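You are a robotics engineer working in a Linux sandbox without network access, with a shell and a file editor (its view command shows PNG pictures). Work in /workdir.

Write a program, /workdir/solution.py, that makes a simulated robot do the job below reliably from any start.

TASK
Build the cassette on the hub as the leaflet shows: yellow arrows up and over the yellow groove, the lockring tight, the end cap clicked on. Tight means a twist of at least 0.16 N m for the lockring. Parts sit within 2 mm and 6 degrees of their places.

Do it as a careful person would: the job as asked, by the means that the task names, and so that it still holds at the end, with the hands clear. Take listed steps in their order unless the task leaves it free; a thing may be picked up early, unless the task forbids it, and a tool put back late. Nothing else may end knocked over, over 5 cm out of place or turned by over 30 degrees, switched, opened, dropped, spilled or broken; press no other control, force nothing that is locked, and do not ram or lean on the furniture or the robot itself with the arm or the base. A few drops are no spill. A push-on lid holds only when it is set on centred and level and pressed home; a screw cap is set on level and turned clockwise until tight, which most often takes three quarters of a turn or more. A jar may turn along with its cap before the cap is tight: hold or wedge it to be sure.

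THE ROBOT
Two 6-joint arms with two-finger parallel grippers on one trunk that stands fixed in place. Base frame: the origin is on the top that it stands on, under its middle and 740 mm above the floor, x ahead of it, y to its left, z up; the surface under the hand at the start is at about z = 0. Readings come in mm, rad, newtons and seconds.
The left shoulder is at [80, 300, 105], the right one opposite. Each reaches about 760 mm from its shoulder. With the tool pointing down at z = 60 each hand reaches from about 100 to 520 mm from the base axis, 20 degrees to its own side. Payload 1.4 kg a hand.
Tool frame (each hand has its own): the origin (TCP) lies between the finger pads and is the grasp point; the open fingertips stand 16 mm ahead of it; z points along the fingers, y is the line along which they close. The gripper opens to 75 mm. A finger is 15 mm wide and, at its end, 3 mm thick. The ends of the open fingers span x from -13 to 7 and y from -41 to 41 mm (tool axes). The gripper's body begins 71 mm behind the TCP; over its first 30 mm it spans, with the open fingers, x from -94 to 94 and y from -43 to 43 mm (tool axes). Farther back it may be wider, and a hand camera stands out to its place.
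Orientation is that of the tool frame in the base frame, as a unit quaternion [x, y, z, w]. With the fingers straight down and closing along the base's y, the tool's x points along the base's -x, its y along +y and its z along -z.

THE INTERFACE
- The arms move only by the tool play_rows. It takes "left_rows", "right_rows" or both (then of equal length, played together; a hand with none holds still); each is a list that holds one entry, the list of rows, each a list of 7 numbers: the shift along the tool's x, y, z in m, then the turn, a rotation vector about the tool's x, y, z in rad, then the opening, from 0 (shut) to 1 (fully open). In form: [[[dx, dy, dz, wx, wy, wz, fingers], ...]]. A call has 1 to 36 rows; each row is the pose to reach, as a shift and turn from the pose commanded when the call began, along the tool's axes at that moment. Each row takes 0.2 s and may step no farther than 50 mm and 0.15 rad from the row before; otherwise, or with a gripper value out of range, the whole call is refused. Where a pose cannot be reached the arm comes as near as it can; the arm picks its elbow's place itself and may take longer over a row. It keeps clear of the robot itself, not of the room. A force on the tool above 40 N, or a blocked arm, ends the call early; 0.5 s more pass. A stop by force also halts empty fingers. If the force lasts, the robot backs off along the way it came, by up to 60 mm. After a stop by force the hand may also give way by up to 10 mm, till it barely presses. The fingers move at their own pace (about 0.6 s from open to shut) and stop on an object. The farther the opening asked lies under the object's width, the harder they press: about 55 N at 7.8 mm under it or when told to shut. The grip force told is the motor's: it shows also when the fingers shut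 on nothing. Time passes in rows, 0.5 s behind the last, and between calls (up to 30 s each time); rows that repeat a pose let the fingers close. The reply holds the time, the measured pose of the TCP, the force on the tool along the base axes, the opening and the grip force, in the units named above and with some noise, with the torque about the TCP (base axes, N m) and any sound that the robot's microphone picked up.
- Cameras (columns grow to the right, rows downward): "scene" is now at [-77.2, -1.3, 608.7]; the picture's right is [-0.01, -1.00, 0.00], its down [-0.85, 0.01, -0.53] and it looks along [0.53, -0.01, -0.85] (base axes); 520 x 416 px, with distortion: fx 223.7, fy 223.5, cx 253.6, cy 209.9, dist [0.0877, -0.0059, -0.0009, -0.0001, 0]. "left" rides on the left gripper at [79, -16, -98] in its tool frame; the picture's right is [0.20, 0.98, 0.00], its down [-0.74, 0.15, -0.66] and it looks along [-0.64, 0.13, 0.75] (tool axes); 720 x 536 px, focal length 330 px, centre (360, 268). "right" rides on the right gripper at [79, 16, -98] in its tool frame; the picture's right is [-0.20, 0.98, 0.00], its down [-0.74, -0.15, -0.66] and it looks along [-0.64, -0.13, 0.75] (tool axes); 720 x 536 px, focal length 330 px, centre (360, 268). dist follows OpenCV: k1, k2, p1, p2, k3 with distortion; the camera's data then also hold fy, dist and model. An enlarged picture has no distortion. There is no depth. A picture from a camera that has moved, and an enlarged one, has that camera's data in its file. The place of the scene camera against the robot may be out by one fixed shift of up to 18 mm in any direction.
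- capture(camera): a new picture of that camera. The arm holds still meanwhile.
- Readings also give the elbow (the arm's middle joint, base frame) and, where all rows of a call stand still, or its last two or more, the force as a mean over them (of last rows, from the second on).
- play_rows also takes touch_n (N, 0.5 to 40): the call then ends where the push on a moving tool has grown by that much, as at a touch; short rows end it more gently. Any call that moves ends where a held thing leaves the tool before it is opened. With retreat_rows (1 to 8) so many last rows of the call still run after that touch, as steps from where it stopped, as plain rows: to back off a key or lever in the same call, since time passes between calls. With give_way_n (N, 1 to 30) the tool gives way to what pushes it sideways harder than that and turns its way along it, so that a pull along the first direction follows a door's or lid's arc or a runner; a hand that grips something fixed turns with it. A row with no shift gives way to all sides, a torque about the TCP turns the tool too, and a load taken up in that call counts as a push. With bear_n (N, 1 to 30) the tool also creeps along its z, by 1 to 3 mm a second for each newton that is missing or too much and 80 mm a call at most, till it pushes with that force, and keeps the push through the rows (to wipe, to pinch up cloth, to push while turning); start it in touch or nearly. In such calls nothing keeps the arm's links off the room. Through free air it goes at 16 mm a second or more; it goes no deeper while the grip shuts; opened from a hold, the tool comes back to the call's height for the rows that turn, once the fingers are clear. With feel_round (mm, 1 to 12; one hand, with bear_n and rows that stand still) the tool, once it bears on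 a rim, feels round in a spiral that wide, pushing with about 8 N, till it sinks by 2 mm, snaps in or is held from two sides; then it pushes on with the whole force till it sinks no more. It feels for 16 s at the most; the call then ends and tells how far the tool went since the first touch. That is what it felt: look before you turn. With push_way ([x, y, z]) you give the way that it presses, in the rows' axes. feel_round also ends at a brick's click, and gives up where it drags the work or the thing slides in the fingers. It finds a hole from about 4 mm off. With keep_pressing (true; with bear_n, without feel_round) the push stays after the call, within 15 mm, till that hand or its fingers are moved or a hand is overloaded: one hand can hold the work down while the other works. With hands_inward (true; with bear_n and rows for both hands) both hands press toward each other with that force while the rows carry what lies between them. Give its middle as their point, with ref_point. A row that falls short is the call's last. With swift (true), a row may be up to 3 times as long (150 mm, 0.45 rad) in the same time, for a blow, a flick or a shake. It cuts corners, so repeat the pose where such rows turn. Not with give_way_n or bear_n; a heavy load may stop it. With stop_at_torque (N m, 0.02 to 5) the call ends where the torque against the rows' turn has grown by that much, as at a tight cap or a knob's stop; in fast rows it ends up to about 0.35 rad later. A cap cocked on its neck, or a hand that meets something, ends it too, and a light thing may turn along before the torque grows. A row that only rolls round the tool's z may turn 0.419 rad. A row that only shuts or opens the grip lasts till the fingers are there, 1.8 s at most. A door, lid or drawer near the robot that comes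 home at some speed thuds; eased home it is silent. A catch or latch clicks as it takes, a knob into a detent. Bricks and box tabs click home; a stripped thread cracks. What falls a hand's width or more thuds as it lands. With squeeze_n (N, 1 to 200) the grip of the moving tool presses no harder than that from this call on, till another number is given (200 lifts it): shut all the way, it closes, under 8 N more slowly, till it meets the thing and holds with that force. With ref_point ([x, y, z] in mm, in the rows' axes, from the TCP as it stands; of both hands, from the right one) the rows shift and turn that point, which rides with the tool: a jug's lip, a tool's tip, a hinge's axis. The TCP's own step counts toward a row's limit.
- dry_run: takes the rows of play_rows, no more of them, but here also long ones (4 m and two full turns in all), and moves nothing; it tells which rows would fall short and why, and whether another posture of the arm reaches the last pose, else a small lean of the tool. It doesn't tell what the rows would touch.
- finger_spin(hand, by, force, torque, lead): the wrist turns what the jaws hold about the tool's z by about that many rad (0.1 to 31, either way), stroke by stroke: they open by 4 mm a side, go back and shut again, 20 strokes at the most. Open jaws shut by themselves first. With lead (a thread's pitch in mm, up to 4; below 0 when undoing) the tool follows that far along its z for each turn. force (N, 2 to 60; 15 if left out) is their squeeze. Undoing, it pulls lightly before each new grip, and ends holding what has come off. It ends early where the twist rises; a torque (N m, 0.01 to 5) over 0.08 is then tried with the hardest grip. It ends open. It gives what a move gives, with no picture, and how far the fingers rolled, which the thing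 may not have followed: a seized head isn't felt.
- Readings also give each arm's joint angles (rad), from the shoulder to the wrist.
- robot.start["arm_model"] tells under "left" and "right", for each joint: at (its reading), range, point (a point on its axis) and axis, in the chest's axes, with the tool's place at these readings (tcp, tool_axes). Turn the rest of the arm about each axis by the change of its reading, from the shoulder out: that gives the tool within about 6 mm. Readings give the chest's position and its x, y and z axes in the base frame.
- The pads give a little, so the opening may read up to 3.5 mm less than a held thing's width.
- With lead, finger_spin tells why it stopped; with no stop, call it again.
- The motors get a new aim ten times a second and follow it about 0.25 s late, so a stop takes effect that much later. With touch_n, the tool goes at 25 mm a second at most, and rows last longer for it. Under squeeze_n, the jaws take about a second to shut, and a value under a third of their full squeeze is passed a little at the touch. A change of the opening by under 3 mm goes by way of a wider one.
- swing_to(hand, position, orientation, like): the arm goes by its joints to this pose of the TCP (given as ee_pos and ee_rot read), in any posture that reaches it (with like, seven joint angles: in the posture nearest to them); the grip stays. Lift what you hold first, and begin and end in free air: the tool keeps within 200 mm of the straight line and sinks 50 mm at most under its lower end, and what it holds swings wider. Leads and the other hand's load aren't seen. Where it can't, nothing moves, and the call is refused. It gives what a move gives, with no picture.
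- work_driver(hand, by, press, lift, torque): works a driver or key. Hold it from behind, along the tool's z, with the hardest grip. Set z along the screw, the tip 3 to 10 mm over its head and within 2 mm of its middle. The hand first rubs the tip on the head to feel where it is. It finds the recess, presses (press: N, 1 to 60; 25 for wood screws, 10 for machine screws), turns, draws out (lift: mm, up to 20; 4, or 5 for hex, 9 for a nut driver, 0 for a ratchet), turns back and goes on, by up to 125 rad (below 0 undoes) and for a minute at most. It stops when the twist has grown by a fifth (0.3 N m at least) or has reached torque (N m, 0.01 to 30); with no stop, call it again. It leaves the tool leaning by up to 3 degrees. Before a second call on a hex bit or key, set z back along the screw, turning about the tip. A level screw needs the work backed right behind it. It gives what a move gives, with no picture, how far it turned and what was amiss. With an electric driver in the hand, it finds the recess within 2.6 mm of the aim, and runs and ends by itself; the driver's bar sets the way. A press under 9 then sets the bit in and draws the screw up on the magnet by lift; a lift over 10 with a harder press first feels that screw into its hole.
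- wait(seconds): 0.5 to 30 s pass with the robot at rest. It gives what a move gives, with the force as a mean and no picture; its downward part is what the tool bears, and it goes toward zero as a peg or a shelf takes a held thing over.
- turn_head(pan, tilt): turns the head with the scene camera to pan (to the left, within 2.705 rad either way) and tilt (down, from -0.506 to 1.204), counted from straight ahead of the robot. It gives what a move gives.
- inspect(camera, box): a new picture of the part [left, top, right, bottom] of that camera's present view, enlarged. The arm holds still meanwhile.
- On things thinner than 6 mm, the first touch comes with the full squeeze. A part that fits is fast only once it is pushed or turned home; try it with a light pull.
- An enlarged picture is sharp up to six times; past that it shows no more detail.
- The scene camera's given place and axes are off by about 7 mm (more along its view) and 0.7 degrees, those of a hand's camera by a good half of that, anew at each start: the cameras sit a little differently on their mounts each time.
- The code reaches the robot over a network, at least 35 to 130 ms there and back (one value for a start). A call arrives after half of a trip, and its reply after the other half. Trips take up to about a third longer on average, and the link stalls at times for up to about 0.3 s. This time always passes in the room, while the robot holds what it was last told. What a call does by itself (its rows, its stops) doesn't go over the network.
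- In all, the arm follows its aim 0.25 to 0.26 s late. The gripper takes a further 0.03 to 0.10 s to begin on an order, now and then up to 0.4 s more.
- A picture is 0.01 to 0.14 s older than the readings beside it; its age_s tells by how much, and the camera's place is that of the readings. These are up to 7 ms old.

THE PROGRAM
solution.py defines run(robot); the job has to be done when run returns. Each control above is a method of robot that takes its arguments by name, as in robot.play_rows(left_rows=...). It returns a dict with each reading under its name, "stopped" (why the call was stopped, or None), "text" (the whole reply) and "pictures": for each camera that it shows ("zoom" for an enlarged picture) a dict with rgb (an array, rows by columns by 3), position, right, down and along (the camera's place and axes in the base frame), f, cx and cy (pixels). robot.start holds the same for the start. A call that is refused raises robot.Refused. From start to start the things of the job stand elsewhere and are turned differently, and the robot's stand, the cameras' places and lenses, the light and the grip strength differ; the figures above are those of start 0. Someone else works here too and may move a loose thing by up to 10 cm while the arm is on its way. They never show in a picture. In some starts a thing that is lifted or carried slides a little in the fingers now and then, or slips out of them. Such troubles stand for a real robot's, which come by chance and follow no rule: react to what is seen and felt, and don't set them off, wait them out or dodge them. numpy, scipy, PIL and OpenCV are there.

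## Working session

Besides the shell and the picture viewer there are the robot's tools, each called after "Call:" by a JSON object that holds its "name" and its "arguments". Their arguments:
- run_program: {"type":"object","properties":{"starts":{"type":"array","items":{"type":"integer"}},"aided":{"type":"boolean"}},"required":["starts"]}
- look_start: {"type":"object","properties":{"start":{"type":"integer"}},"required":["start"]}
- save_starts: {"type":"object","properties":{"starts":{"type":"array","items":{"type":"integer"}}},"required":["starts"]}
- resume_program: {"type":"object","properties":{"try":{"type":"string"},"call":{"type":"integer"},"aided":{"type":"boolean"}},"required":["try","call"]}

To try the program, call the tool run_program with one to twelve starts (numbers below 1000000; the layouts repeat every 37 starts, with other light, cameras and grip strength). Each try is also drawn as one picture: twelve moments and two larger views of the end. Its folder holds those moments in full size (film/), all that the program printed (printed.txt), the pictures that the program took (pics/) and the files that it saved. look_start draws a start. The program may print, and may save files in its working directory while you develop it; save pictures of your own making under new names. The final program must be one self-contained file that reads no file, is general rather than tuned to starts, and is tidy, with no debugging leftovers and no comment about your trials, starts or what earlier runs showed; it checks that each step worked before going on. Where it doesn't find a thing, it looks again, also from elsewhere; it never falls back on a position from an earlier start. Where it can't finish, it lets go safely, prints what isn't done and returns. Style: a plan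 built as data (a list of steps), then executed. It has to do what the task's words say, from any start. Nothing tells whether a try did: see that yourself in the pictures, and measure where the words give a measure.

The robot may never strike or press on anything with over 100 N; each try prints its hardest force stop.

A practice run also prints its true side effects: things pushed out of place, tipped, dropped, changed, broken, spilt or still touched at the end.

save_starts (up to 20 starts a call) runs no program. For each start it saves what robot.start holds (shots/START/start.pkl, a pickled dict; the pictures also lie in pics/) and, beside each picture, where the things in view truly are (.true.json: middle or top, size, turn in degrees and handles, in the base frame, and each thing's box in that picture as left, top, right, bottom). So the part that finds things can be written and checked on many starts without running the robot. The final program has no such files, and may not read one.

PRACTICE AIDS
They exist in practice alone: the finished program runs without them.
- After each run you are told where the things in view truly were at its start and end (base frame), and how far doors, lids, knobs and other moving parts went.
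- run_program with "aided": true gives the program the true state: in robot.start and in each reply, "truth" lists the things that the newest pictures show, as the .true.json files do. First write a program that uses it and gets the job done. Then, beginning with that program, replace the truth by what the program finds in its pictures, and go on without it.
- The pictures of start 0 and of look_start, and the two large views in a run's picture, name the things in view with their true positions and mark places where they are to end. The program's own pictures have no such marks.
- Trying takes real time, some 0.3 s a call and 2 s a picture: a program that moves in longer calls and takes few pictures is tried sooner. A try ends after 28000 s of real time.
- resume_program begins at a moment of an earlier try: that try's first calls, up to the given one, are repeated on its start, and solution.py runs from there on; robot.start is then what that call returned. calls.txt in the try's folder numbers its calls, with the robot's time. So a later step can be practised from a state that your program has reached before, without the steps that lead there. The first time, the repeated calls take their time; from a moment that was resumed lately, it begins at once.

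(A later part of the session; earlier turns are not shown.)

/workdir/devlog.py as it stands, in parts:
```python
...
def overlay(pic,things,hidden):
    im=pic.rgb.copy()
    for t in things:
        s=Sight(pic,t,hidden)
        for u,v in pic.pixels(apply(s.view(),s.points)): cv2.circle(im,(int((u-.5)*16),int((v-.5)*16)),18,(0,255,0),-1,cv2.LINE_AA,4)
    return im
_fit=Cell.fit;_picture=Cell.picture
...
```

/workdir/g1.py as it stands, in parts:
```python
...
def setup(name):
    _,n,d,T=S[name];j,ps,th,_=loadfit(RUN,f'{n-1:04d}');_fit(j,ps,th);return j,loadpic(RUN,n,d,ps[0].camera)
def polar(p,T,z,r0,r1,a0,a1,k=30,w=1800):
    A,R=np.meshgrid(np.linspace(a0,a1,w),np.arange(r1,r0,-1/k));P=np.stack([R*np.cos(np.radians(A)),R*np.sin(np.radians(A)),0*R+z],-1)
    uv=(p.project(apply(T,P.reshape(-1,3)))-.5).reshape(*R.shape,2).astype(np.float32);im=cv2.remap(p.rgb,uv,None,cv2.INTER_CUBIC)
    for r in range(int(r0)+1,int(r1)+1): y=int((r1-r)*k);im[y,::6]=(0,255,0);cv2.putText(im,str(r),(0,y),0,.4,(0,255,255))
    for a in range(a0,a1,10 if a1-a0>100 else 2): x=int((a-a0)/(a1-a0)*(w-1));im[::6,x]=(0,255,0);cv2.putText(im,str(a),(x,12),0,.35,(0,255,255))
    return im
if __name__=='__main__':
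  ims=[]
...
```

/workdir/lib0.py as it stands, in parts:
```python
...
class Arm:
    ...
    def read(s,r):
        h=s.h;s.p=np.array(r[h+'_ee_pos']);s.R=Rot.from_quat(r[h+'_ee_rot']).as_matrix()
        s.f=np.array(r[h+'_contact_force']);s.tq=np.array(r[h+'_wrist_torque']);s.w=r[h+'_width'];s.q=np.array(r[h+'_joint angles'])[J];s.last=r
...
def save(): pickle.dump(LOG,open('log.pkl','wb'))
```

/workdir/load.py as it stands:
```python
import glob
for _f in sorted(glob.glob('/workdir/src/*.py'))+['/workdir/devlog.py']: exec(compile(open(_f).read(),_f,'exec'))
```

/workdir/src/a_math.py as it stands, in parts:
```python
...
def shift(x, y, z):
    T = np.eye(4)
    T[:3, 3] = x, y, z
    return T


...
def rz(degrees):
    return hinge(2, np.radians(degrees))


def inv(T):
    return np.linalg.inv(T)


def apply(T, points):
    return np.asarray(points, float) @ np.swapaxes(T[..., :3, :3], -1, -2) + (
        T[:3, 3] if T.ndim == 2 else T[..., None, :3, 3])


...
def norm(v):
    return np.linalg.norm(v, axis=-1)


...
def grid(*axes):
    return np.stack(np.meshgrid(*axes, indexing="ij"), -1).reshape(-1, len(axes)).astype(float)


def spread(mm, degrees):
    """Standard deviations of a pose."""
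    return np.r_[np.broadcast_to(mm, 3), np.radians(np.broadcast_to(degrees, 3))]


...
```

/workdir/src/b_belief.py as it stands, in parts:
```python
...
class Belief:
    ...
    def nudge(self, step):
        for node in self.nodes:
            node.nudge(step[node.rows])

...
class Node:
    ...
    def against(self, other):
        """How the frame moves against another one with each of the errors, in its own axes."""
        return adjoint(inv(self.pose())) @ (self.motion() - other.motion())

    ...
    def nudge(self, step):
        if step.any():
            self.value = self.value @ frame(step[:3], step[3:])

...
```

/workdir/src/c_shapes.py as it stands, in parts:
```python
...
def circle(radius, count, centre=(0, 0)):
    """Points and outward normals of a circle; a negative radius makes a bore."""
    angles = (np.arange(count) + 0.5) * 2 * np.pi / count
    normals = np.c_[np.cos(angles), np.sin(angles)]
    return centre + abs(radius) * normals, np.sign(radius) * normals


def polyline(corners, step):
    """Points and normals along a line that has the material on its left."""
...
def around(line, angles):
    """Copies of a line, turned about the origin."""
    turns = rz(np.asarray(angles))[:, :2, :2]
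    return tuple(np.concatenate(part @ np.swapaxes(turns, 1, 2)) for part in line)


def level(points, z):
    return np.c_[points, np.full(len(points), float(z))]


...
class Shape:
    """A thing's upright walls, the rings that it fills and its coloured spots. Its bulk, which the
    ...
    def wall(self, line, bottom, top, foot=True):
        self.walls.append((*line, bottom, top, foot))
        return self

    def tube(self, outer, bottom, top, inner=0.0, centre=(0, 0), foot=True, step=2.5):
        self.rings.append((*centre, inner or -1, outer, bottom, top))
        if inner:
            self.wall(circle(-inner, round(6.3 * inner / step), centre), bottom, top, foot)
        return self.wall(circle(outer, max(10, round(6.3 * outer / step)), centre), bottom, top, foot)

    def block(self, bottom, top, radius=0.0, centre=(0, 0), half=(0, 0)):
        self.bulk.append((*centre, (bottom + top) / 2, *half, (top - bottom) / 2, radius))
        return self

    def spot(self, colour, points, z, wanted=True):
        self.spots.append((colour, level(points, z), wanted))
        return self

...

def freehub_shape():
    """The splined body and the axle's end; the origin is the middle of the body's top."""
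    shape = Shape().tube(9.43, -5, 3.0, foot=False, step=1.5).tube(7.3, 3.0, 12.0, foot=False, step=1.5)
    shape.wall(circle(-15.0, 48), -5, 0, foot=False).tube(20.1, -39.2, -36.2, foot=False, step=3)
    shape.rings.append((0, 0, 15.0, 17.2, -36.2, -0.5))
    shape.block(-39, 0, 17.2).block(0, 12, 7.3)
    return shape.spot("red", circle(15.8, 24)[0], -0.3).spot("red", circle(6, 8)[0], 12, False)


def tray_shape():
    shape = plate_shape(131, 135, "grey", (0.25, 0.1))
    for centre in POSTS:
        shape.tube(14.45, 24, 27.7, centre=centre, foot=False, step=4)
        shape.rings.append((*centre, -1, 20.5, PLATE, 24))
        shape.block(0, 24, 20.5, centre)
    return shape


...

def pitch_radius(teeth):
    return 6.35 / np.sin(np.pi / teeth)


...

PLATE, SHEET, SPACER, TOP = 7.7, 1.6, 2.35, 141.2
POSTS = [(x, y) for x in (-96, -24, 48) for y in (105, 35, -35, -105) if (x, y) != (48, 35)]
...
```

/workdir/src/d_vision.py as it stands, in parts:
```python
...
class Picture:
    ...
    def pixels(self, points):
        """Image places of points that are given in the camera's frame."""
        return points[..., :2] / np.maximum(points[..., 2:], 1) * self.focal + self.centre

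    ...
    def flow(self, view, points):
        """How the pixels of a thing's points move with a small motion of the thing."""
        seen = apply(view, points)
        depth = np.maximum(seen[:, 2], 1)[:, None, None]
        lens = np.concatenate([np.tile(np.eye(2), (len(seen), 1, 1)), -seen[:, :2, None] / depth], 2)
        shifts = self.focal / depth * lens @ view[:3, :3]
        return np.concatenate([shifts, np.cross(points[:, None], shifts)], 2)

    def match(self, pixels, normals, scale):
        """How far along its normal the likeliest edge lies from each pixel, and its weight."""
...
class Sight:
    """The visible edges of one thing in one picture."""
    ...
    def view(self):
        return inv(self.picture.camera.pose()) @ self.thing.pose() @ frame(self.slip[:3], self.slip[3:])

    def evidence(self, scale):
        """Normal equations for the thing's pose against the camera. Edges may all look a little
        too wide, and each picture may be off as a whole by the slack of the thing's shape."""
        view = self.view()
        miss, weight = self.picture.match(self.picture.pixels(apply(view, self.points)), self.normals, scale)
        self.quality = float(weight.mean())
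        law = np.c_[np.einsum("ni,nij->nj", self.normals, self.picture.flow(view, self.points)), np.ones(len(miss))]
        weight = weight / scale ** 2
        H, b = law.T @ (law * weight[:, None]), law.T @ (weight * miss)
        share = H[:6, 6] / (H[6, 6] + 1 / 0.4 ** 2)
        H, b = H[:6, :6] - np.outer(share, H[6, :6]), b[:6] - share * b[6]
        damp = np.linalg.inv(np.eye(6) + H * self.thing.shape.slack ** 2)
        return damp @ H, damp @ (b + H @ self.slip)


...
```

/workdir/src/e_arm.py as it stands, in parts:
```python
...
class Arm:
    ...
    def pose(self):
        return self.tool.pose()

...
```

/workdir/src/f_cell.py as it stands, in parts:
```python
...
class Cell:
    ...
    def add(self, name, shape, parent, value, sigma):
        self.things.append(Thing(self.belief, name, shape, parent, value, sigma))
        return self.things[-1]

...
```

View /workdir/pics/m.png

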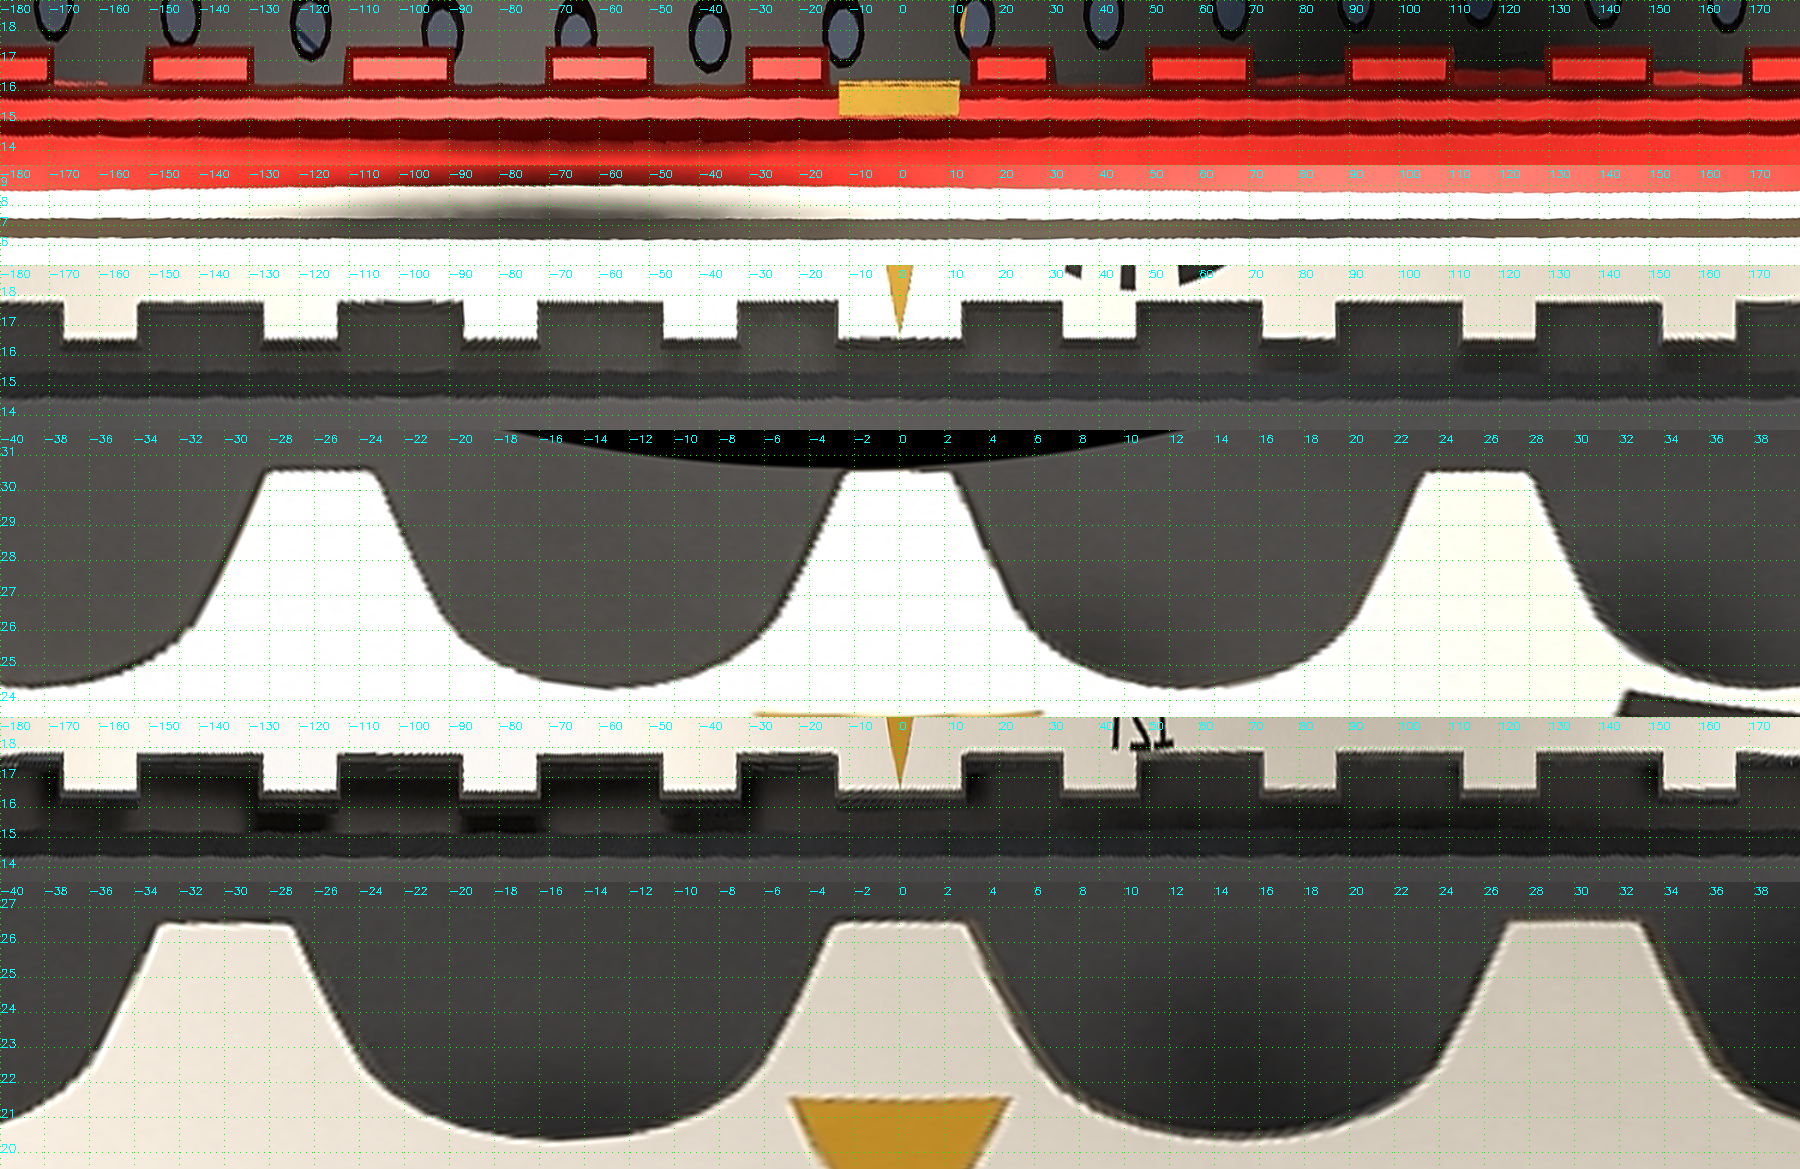

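```bash
cd /workdir; python - <<'E'
s=open('src/c_shapes.py').read()
a=s.index('def pitch_radius');b=s.index('PLATE, SHEET')
s=s[:a]+'''def polar(radius, degrees):
    return radius * np.stack([np.cos(np.radians(degrees)), np.sin(np.radians(degrees))], -1)


def arcs(radius, spans, step=6.0):
    """Points and normals on arcs of a circle; a negative radius makes a bore."""
    angles = np.concatenate([np.linspace(a + 2, b - 2, max(2, round((b - a) / step))) for a, b in spans])
    return polar(abs(radius), angles), polar(np.sign(radius), angles)


def flanks(radius, spans):
    """The radial sides of splines."""
    angles = np.ravel(spans)
    return polar(radius, angles), polar(1, angles + np.tile([-90, 90], len(spans)))


def ring_shape(radius, height, bore, teeth=0):
    """A part that goes on the hub. The origin is the middle of its underside."""
    shape = Shape().block(0, height, radius)
    shape.radius, shape.height, shape.bore, shape.teeth = radius, height, bore, teeth
    return shape


def sprocket_shape(teeth, collar=0.0):
    """The x axis runs through the yellow arrow."""
    pitch, half, top = 6.35 / np.sin(np.pi / teeth), 180 / teeth, collar + SHEET
    seat = (pitch, 0) - polar(4.15, np.array([60, 30, 0]))
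    corner = seat[0] + np.arange(2, 6, 0.01)[:, None] * polar(1, -30)
    flank = apply(rz(half), level(np.vstack([corner[np.abs(norm(corner) - pitch - 2).argmin()], seat]), 0))[:, :2]
    tooth = polyline(np.vstack([flank[::-1] * [1, -1], flank]), 2.2)
    tabs = np.array([(-12.5, 12.5)] + [(angle - 7.5, angle + 7.5) for angle in range(40, 360, 40)])
    gaps = np.c_[tabs[:, 1], np.r_[tabs[1:, 0], 347.5]]
    shape = ring_shape(pitch + 2, top, 16.4, teeth).wall(around(tooth, 2 * half * np.arange(teeth)), collar, top)
    for line in (arcs(-16.45, tabs), arcs(-17.75, gaps), flanks(17.1, tabs)):
        shape.wall(line, 0, top, foot=False)
    shape.rings.append((0, 0, 16.4, pitch + 1.5, collar, top))
    return shape.spot("yellow", grid([19.5, 20.5], [-0.7, 0, 0.7]), top + 0.05)


def spacer_shape():
    return ring_shape(21.3, SPACER, 17.65).tube(21.3, 0, SPACER, inner=17.65, step=2)


def lockring_shape():
    shape = ring_shape(18, 12, 10.2).tube(18, 5, 12, inner=10.2, step=2).tube(14.7, 0, 5, step=2)
    return shape.spot("purple", circle(14, 24)[0], 12).spot("purple", circle(24, 24)[0], 11, False)


def cap_shape():
    shape = ring_shape(9.5, 16, 7.5).tube(9.5, 0, 16, inner=6, step=1.3)
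    return shape.spot("yellow", circle(7.8, 20)[0], 16).spot("yellow", circle(14, 20)[0], 15, False)


'''+s[b:]
a=s.index('def freehub_shape');b=s.index('def tray_shape')
s=s[:a]+'''def freehub_shape():
    """The splined body and the axle's end; the origin is the middle of the body's top."""
    shape = Shape().tube(9.43, -5, 3.0, foot=False, step=1.5).tube(7.4, 3.0, 11.2, foot=False, step=1.5)
    shape.wall(circle(6.5, 30), 11.2, 12, foot=False).wall(circle(-15.05, 54), -5, 0, foot=False)
    ribs = np.array([(14.3, 30.7)] + [(angle - 10.7, angle + 10.7) for angle in range(60, 320, 40)] + [(329.3, 345.7)]) + 180
    shape.wall(arcs(17.4, ribs), -36.2, -0.85, foot=False).tube(20.1, -39.2, -36.2, foot=False, step=3)
    shape.rings.append((0, 0, 15.0, 17.2, -36.2, -0.5))
    shape.block(-39, 0, 17.2).block(0, 12, 7.4)
    return shape.spot("red", circle(15.5, 24)[0], 0).spot("red", circle(5, 8)[0], 12, False)


'''+s[b:]
open('src/c_shapes.py','w').write(s)
E
cat > g2.py <<'E'
from g1 import *
import g1
def shapefit(views,make,x0,names,sd=1.0,scales=(8,6,4,3,2,2,1.5,1.5,1.5)):
    """views: (j,pic,thing). per-view free pose with prior from belief"""
    x=np.array(x0,float);n=len(x);V=len(views);slips=np.zeros((V,6))
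    for sc in scales:
        H=np.zeros((n+6*V,)*2);b=np.zeros(n+6*V);Q=[]
        for v,(j,p,t) in enumerate(views):
            t.shape=make(x);s=Sight(p,t,j.hidden);s.slip=slips[v];view=s.view();uv=p.pixels(apply(view,s.points))
            miss,w=p.match(uv,s.normals,sc);Q.append(w.mean());G=np.zeros((len(uv),n+6*V));G[:,n+6*v:n+6*v+6]=np.einsum('ni,nij->nj',s.normals,p.flow(view,s.points))
            for k in range(n):
                t.shape=make(x+1e-4*np.eye(n)[k]);s2=Sight(p,t,j.hidden)
                i=norm(s.points[:,None]-s2.points).argmin(1);d=s2.points[i]-s.points;d[norm(d)>.01]=0
                G[:,k]=((p.pixels(apply(view,s.points+d))-uv)*s.normals).sum(1)/1e-4
            t.shape=make(x);w=w/sc**2;H+=G.T@(G*w[:,None]);b+=G.T@(w*miss)
            A=t.against(p.camera);W=np.linalg.inv(A@j.belief.cover@A.T+np.diag(spread(.1,.1)**2));r=slice(n+6*v,n+6*v+6);H[r,r]+=W;b[r]-=W@slips[v]
        H[:n,:n]+=np.eye(n)/sd**2;b[:n]-=(x-x0)/sd**2
        d=np.linalg.solve(H,b);x+=d[:n];slips+=d[n:].reshape(-1,6)
    print(dict(zip(names.split(),x.round(2).tolist())),'sd',np.sqrt(np.diag(np.linalg.inv(H))[:n]),'q',np.array(Q));print(np.c_[slips[:,:3],np.degrees(slips[:,3:])])
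    ims=[]
    for v,(j,p,t) in enumerate(views): t.shape=make(x);t.nudge(slips[v]);ims.append(overlay(p,[t],j.hidden))
    return ims
def V(name,get):
    j,p=setup(name);return j,p,get(j,p)
if __name__=='__main__':
  ims=[]
  def hub(x):
    s=Shape().tube(x[0],-5,x[1],foot=False,step=1.5).tube(x[2],x[1],x[3],foot=False,step=1.5).wall(circle(x[4],30),x[3],x[5],foot=False).wall(circle(-x[6],54),-5,0,foot=False)
    ribs = np.array([(14.3, 30.7)] + [(angle - 10.7, angle + 10.7) for angle in range(60, 320, 40)] + [(329.3, 345.7)]) + 180
    s.wall(arcs(x[7],ribs),-36,x[8],foot=False);s.rings.append((0, 0, 15.0, 17.2, -36.2, -0.5));return s
  def gh(j,p): j.hub.shape=freehub_shape();_fit(j,[p],[j.hub]);return j.hub
  ims+=shapefit([V('hubtop',gh),V('hubside',gh)],hub,[9.43,3,7.4,11.2,6.5,12,15.05,17.4,-.85],'cr cz sr sz tr tz ir rr rz',.4,(4,3,2,2,1.5,1.5))
  def gp(k):
    def f(j,p): t=j.parts[k];t.shape=spacer_shape() if k[0]=='s' else sprocket_shape(int(k),SPACER if int(k)<13 else 0);_fit(j,[p],[t,j.tray] if int(k.replace('s',''))<15 else [t]);print(k,j.quality[t],t.value[:3,3]);return t
    return f
  ims+=shapefit([V('s3side',gp('s3'))],lambda x:Shape().tube(x[0],0,x[1],inner=x[2],step=2),[21.3,2.35,17.65],'r h b',.3)
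  def spk(N):
    def f(x):
        global SHEET
        g1.SHEET=x[0];return sprocket_shape(N,x[1])
    return f
  ims+=shapefit([V('12top',gp('12')),V('12side',gp('12'))],spk(12),[1.6,2.35],'sheet collar',.3)
  for k in('19','25'): ims+=shapefit([V(k,gp(k))],spk(int(k)),[1.6,0],'sheet collar',.3)
  def loose(sh,P):
    def f(j,p): t=j.add('x',sh,j.table,shift(*P,0),spread((6,6,.1),(.1,.1,0)));_fit(j,[p],[t]);print(j.quality[t],t.pose()[:3,3]);return t
    return f
  ims+=shapefit([V(n,loose(lockring_shape(),(524,-292))) for n in('ring','ring2')],lambda x:Shape().tube(x[0],x[1],x[2],inner=x[3],step=2).tube(x[4],0,x[1],step=2),[18,5,12,10.2,14.7],'r z0 z1 bore stub',1,(14,12,10,8,6,4,3,2,2,1.5))
  ims+=shapefit([V(n,loose(cap_shape(),(209,-26))) for n in('cap','cap2')],lambda x:Shape().tube(x[0],0,x[1],inner=x[2],step=1.3),[9.5,16,6],'r h bore',1,(14,12,10,8,6,4,3,2,2,1.5))
  ims+=[0*ims[0]]*(12-len(ims))
  Image.fromarray(np.vstack([np.hstack(ims[k:k+3]) for k in(0,3)])).save('pics/m.png');Image.fromarray(np.vstack([np.hstack(ims[k:k+3]) for k in(6,9)])).save('pics/m2.png')
E
sed -i 's/^from g1 import \*/from g1 import *\nfrom g1 import _fit/' g2.py; python g2.py
```

```text
Traceback (most recent call last):
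  File "/workdir/g2.py", line 33, in <module>
    ims+=shapefit([V('hubtop',gh),V('hubside',gh)],hub,[9.43,3,7.4,11.2,6.5,12,15.05,17.4,-.85],'cr cz sr sz tr tz ir rr rz',.4,(4,3,2,2,1.5,1.5))
                   ~^^^^^^^^^^^^^
  File "/workdir/g2.py", line 25, in V
    j,p=setup(name);return j,p,get(j,p)
                               ~~~^^^^^
  File "/workdir/g2.py", line 32, in gh
    def gh(j,p): j.hub.shape=freehub_shape();_fit(j,[p],[j.hub]);return j.hub
                             ~~~~~~~~~~~~~^^
  File "/workdir/src/c_shapes.py", line 161, in freehub_shape
    shape.wall(arcs(17.4, ribs), -36.2, -0.85, foot=False).tube(20.1, -39.2, -36.2, foot=False, step=3)
               ~~~~^^^^^^^^^^^^
  File "/workdir/src/c_shapes.py", line 201, in arcs
    return polar(abs(radius), angles), polar(np.sign(radius), angles)
           ~~~~~^^^^^^^^^^^^^^^^^^^^^
TypeError: polar() missing 5 required positional arguments: 'z', 'r0', 'r1', 'a0', and 'a1'
```

View /workdir/pics/m.png

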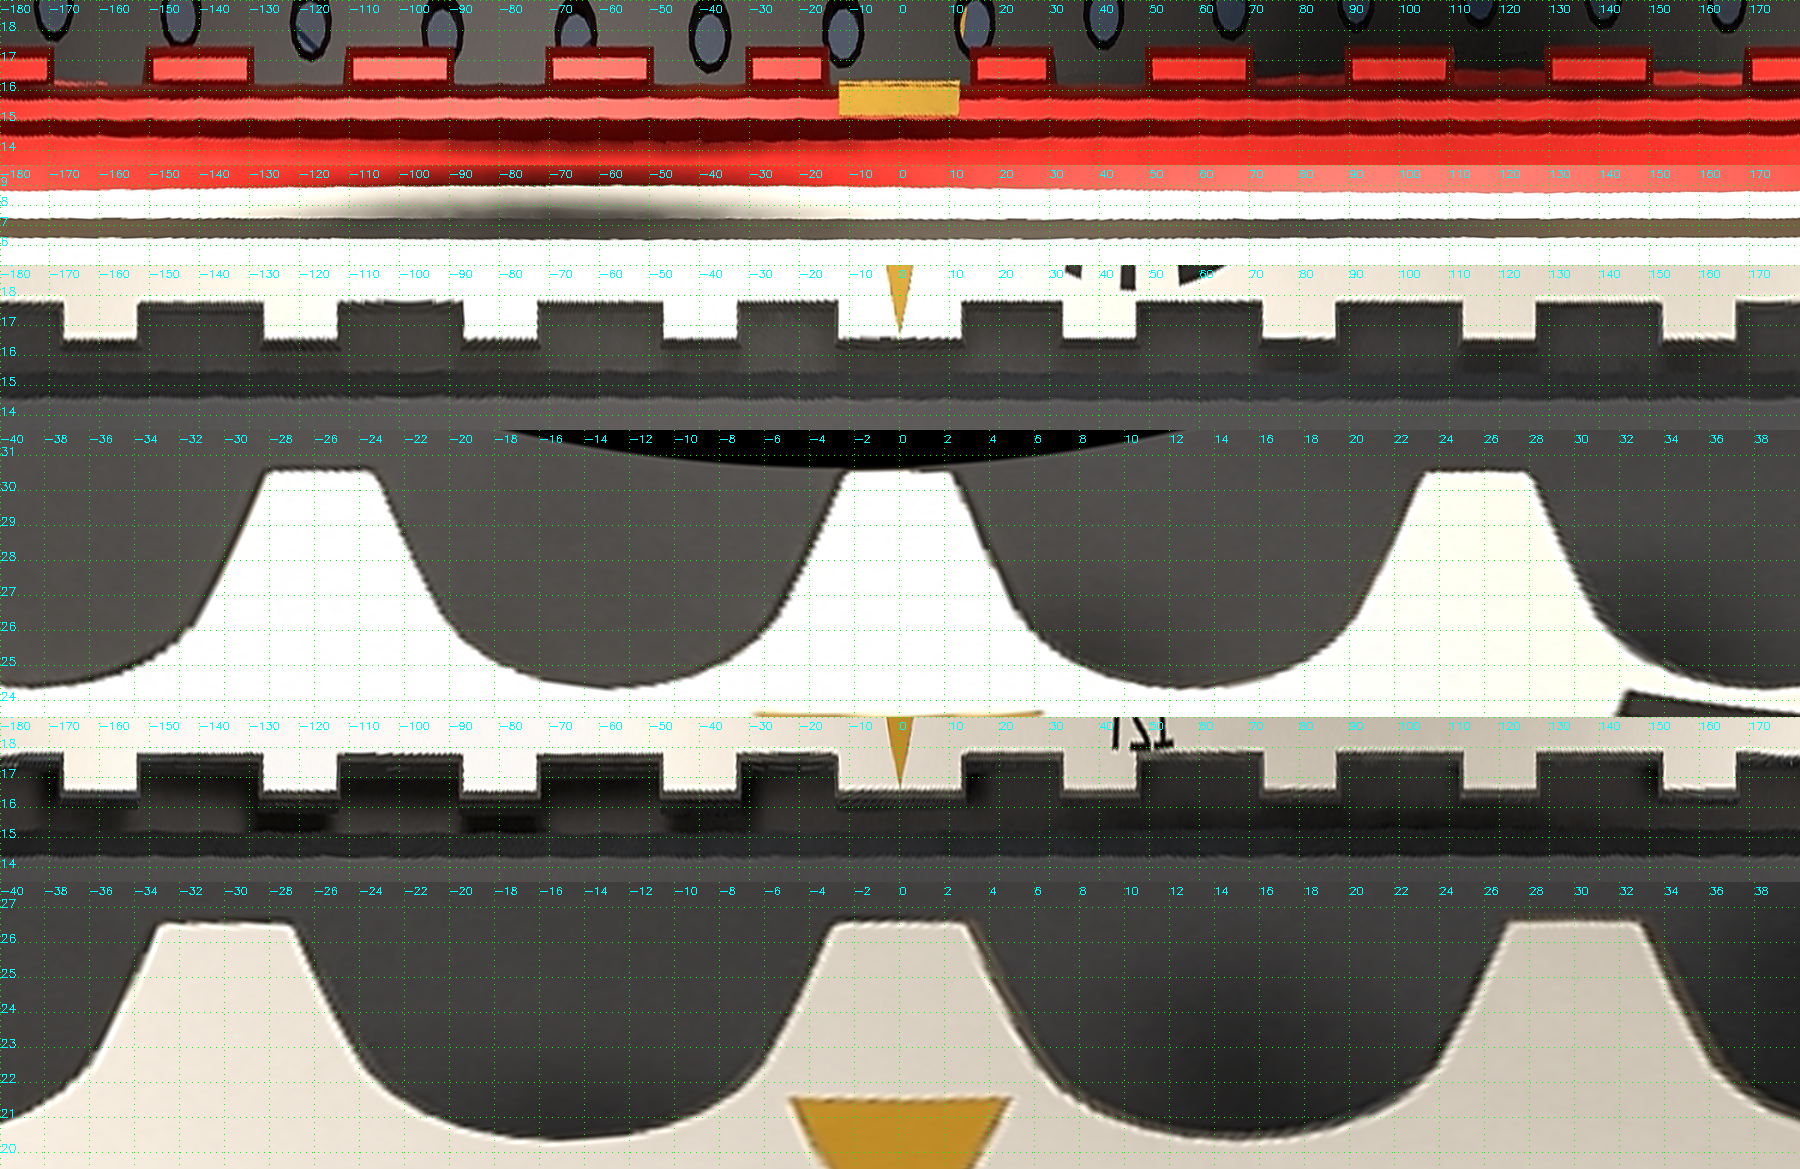

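View /workdir/pics/m2.png

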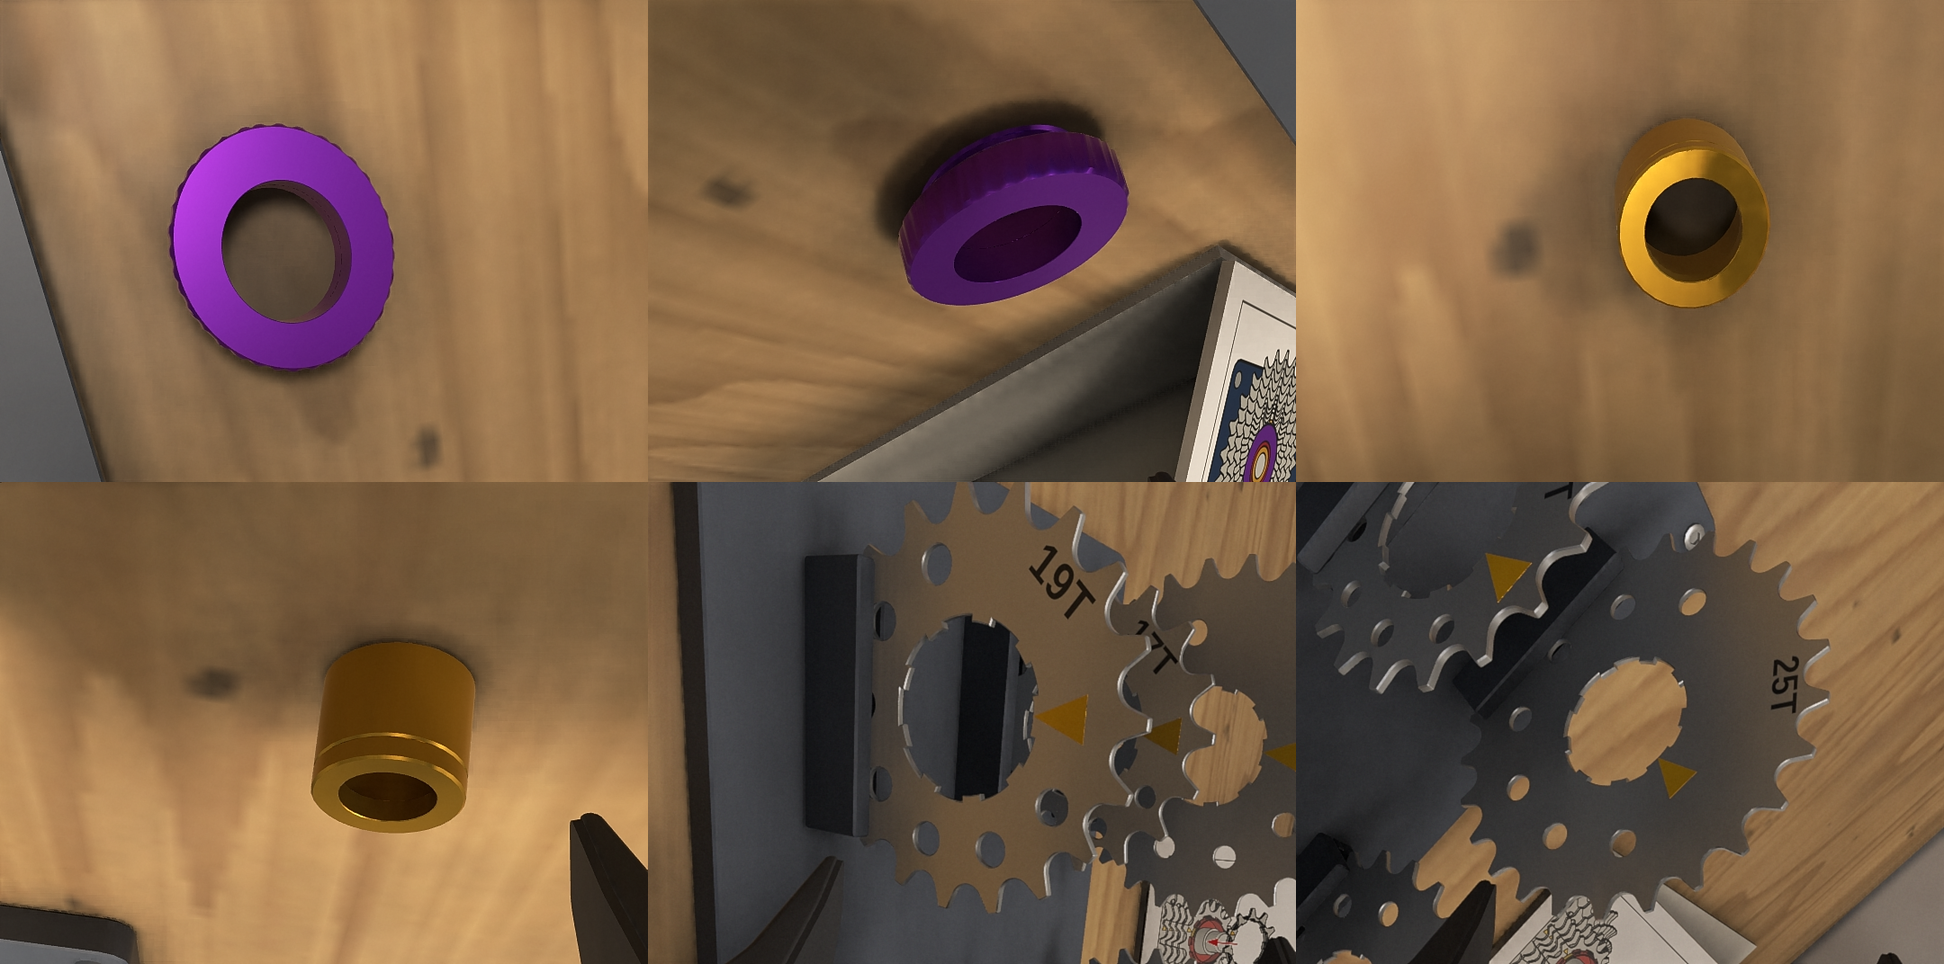

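```bash
cd /workdir && ls && wc -l src/*.py devlog.py
```

```text
G.pkl
aik.py
ba1.py
build.py
dev.py
devlog.py
eng.py
fm.npy
g1.py
g2.py
lib0.py
load.py
mont.py
old
pics
r1.py
r2.py
resume.txt
runs
shots
solution.py
src
start0
t.py
top.py
x1.py
x2.py
  170 src/a_math.py
  120 src/b_belief.py
  250 src/c_shapes.py
  213 src/d_vision.py
  172 src/e_arm.py
  150 src/f_cell.py
  100 src/g_survey.py
   66 devlog.py
 1241 total
```

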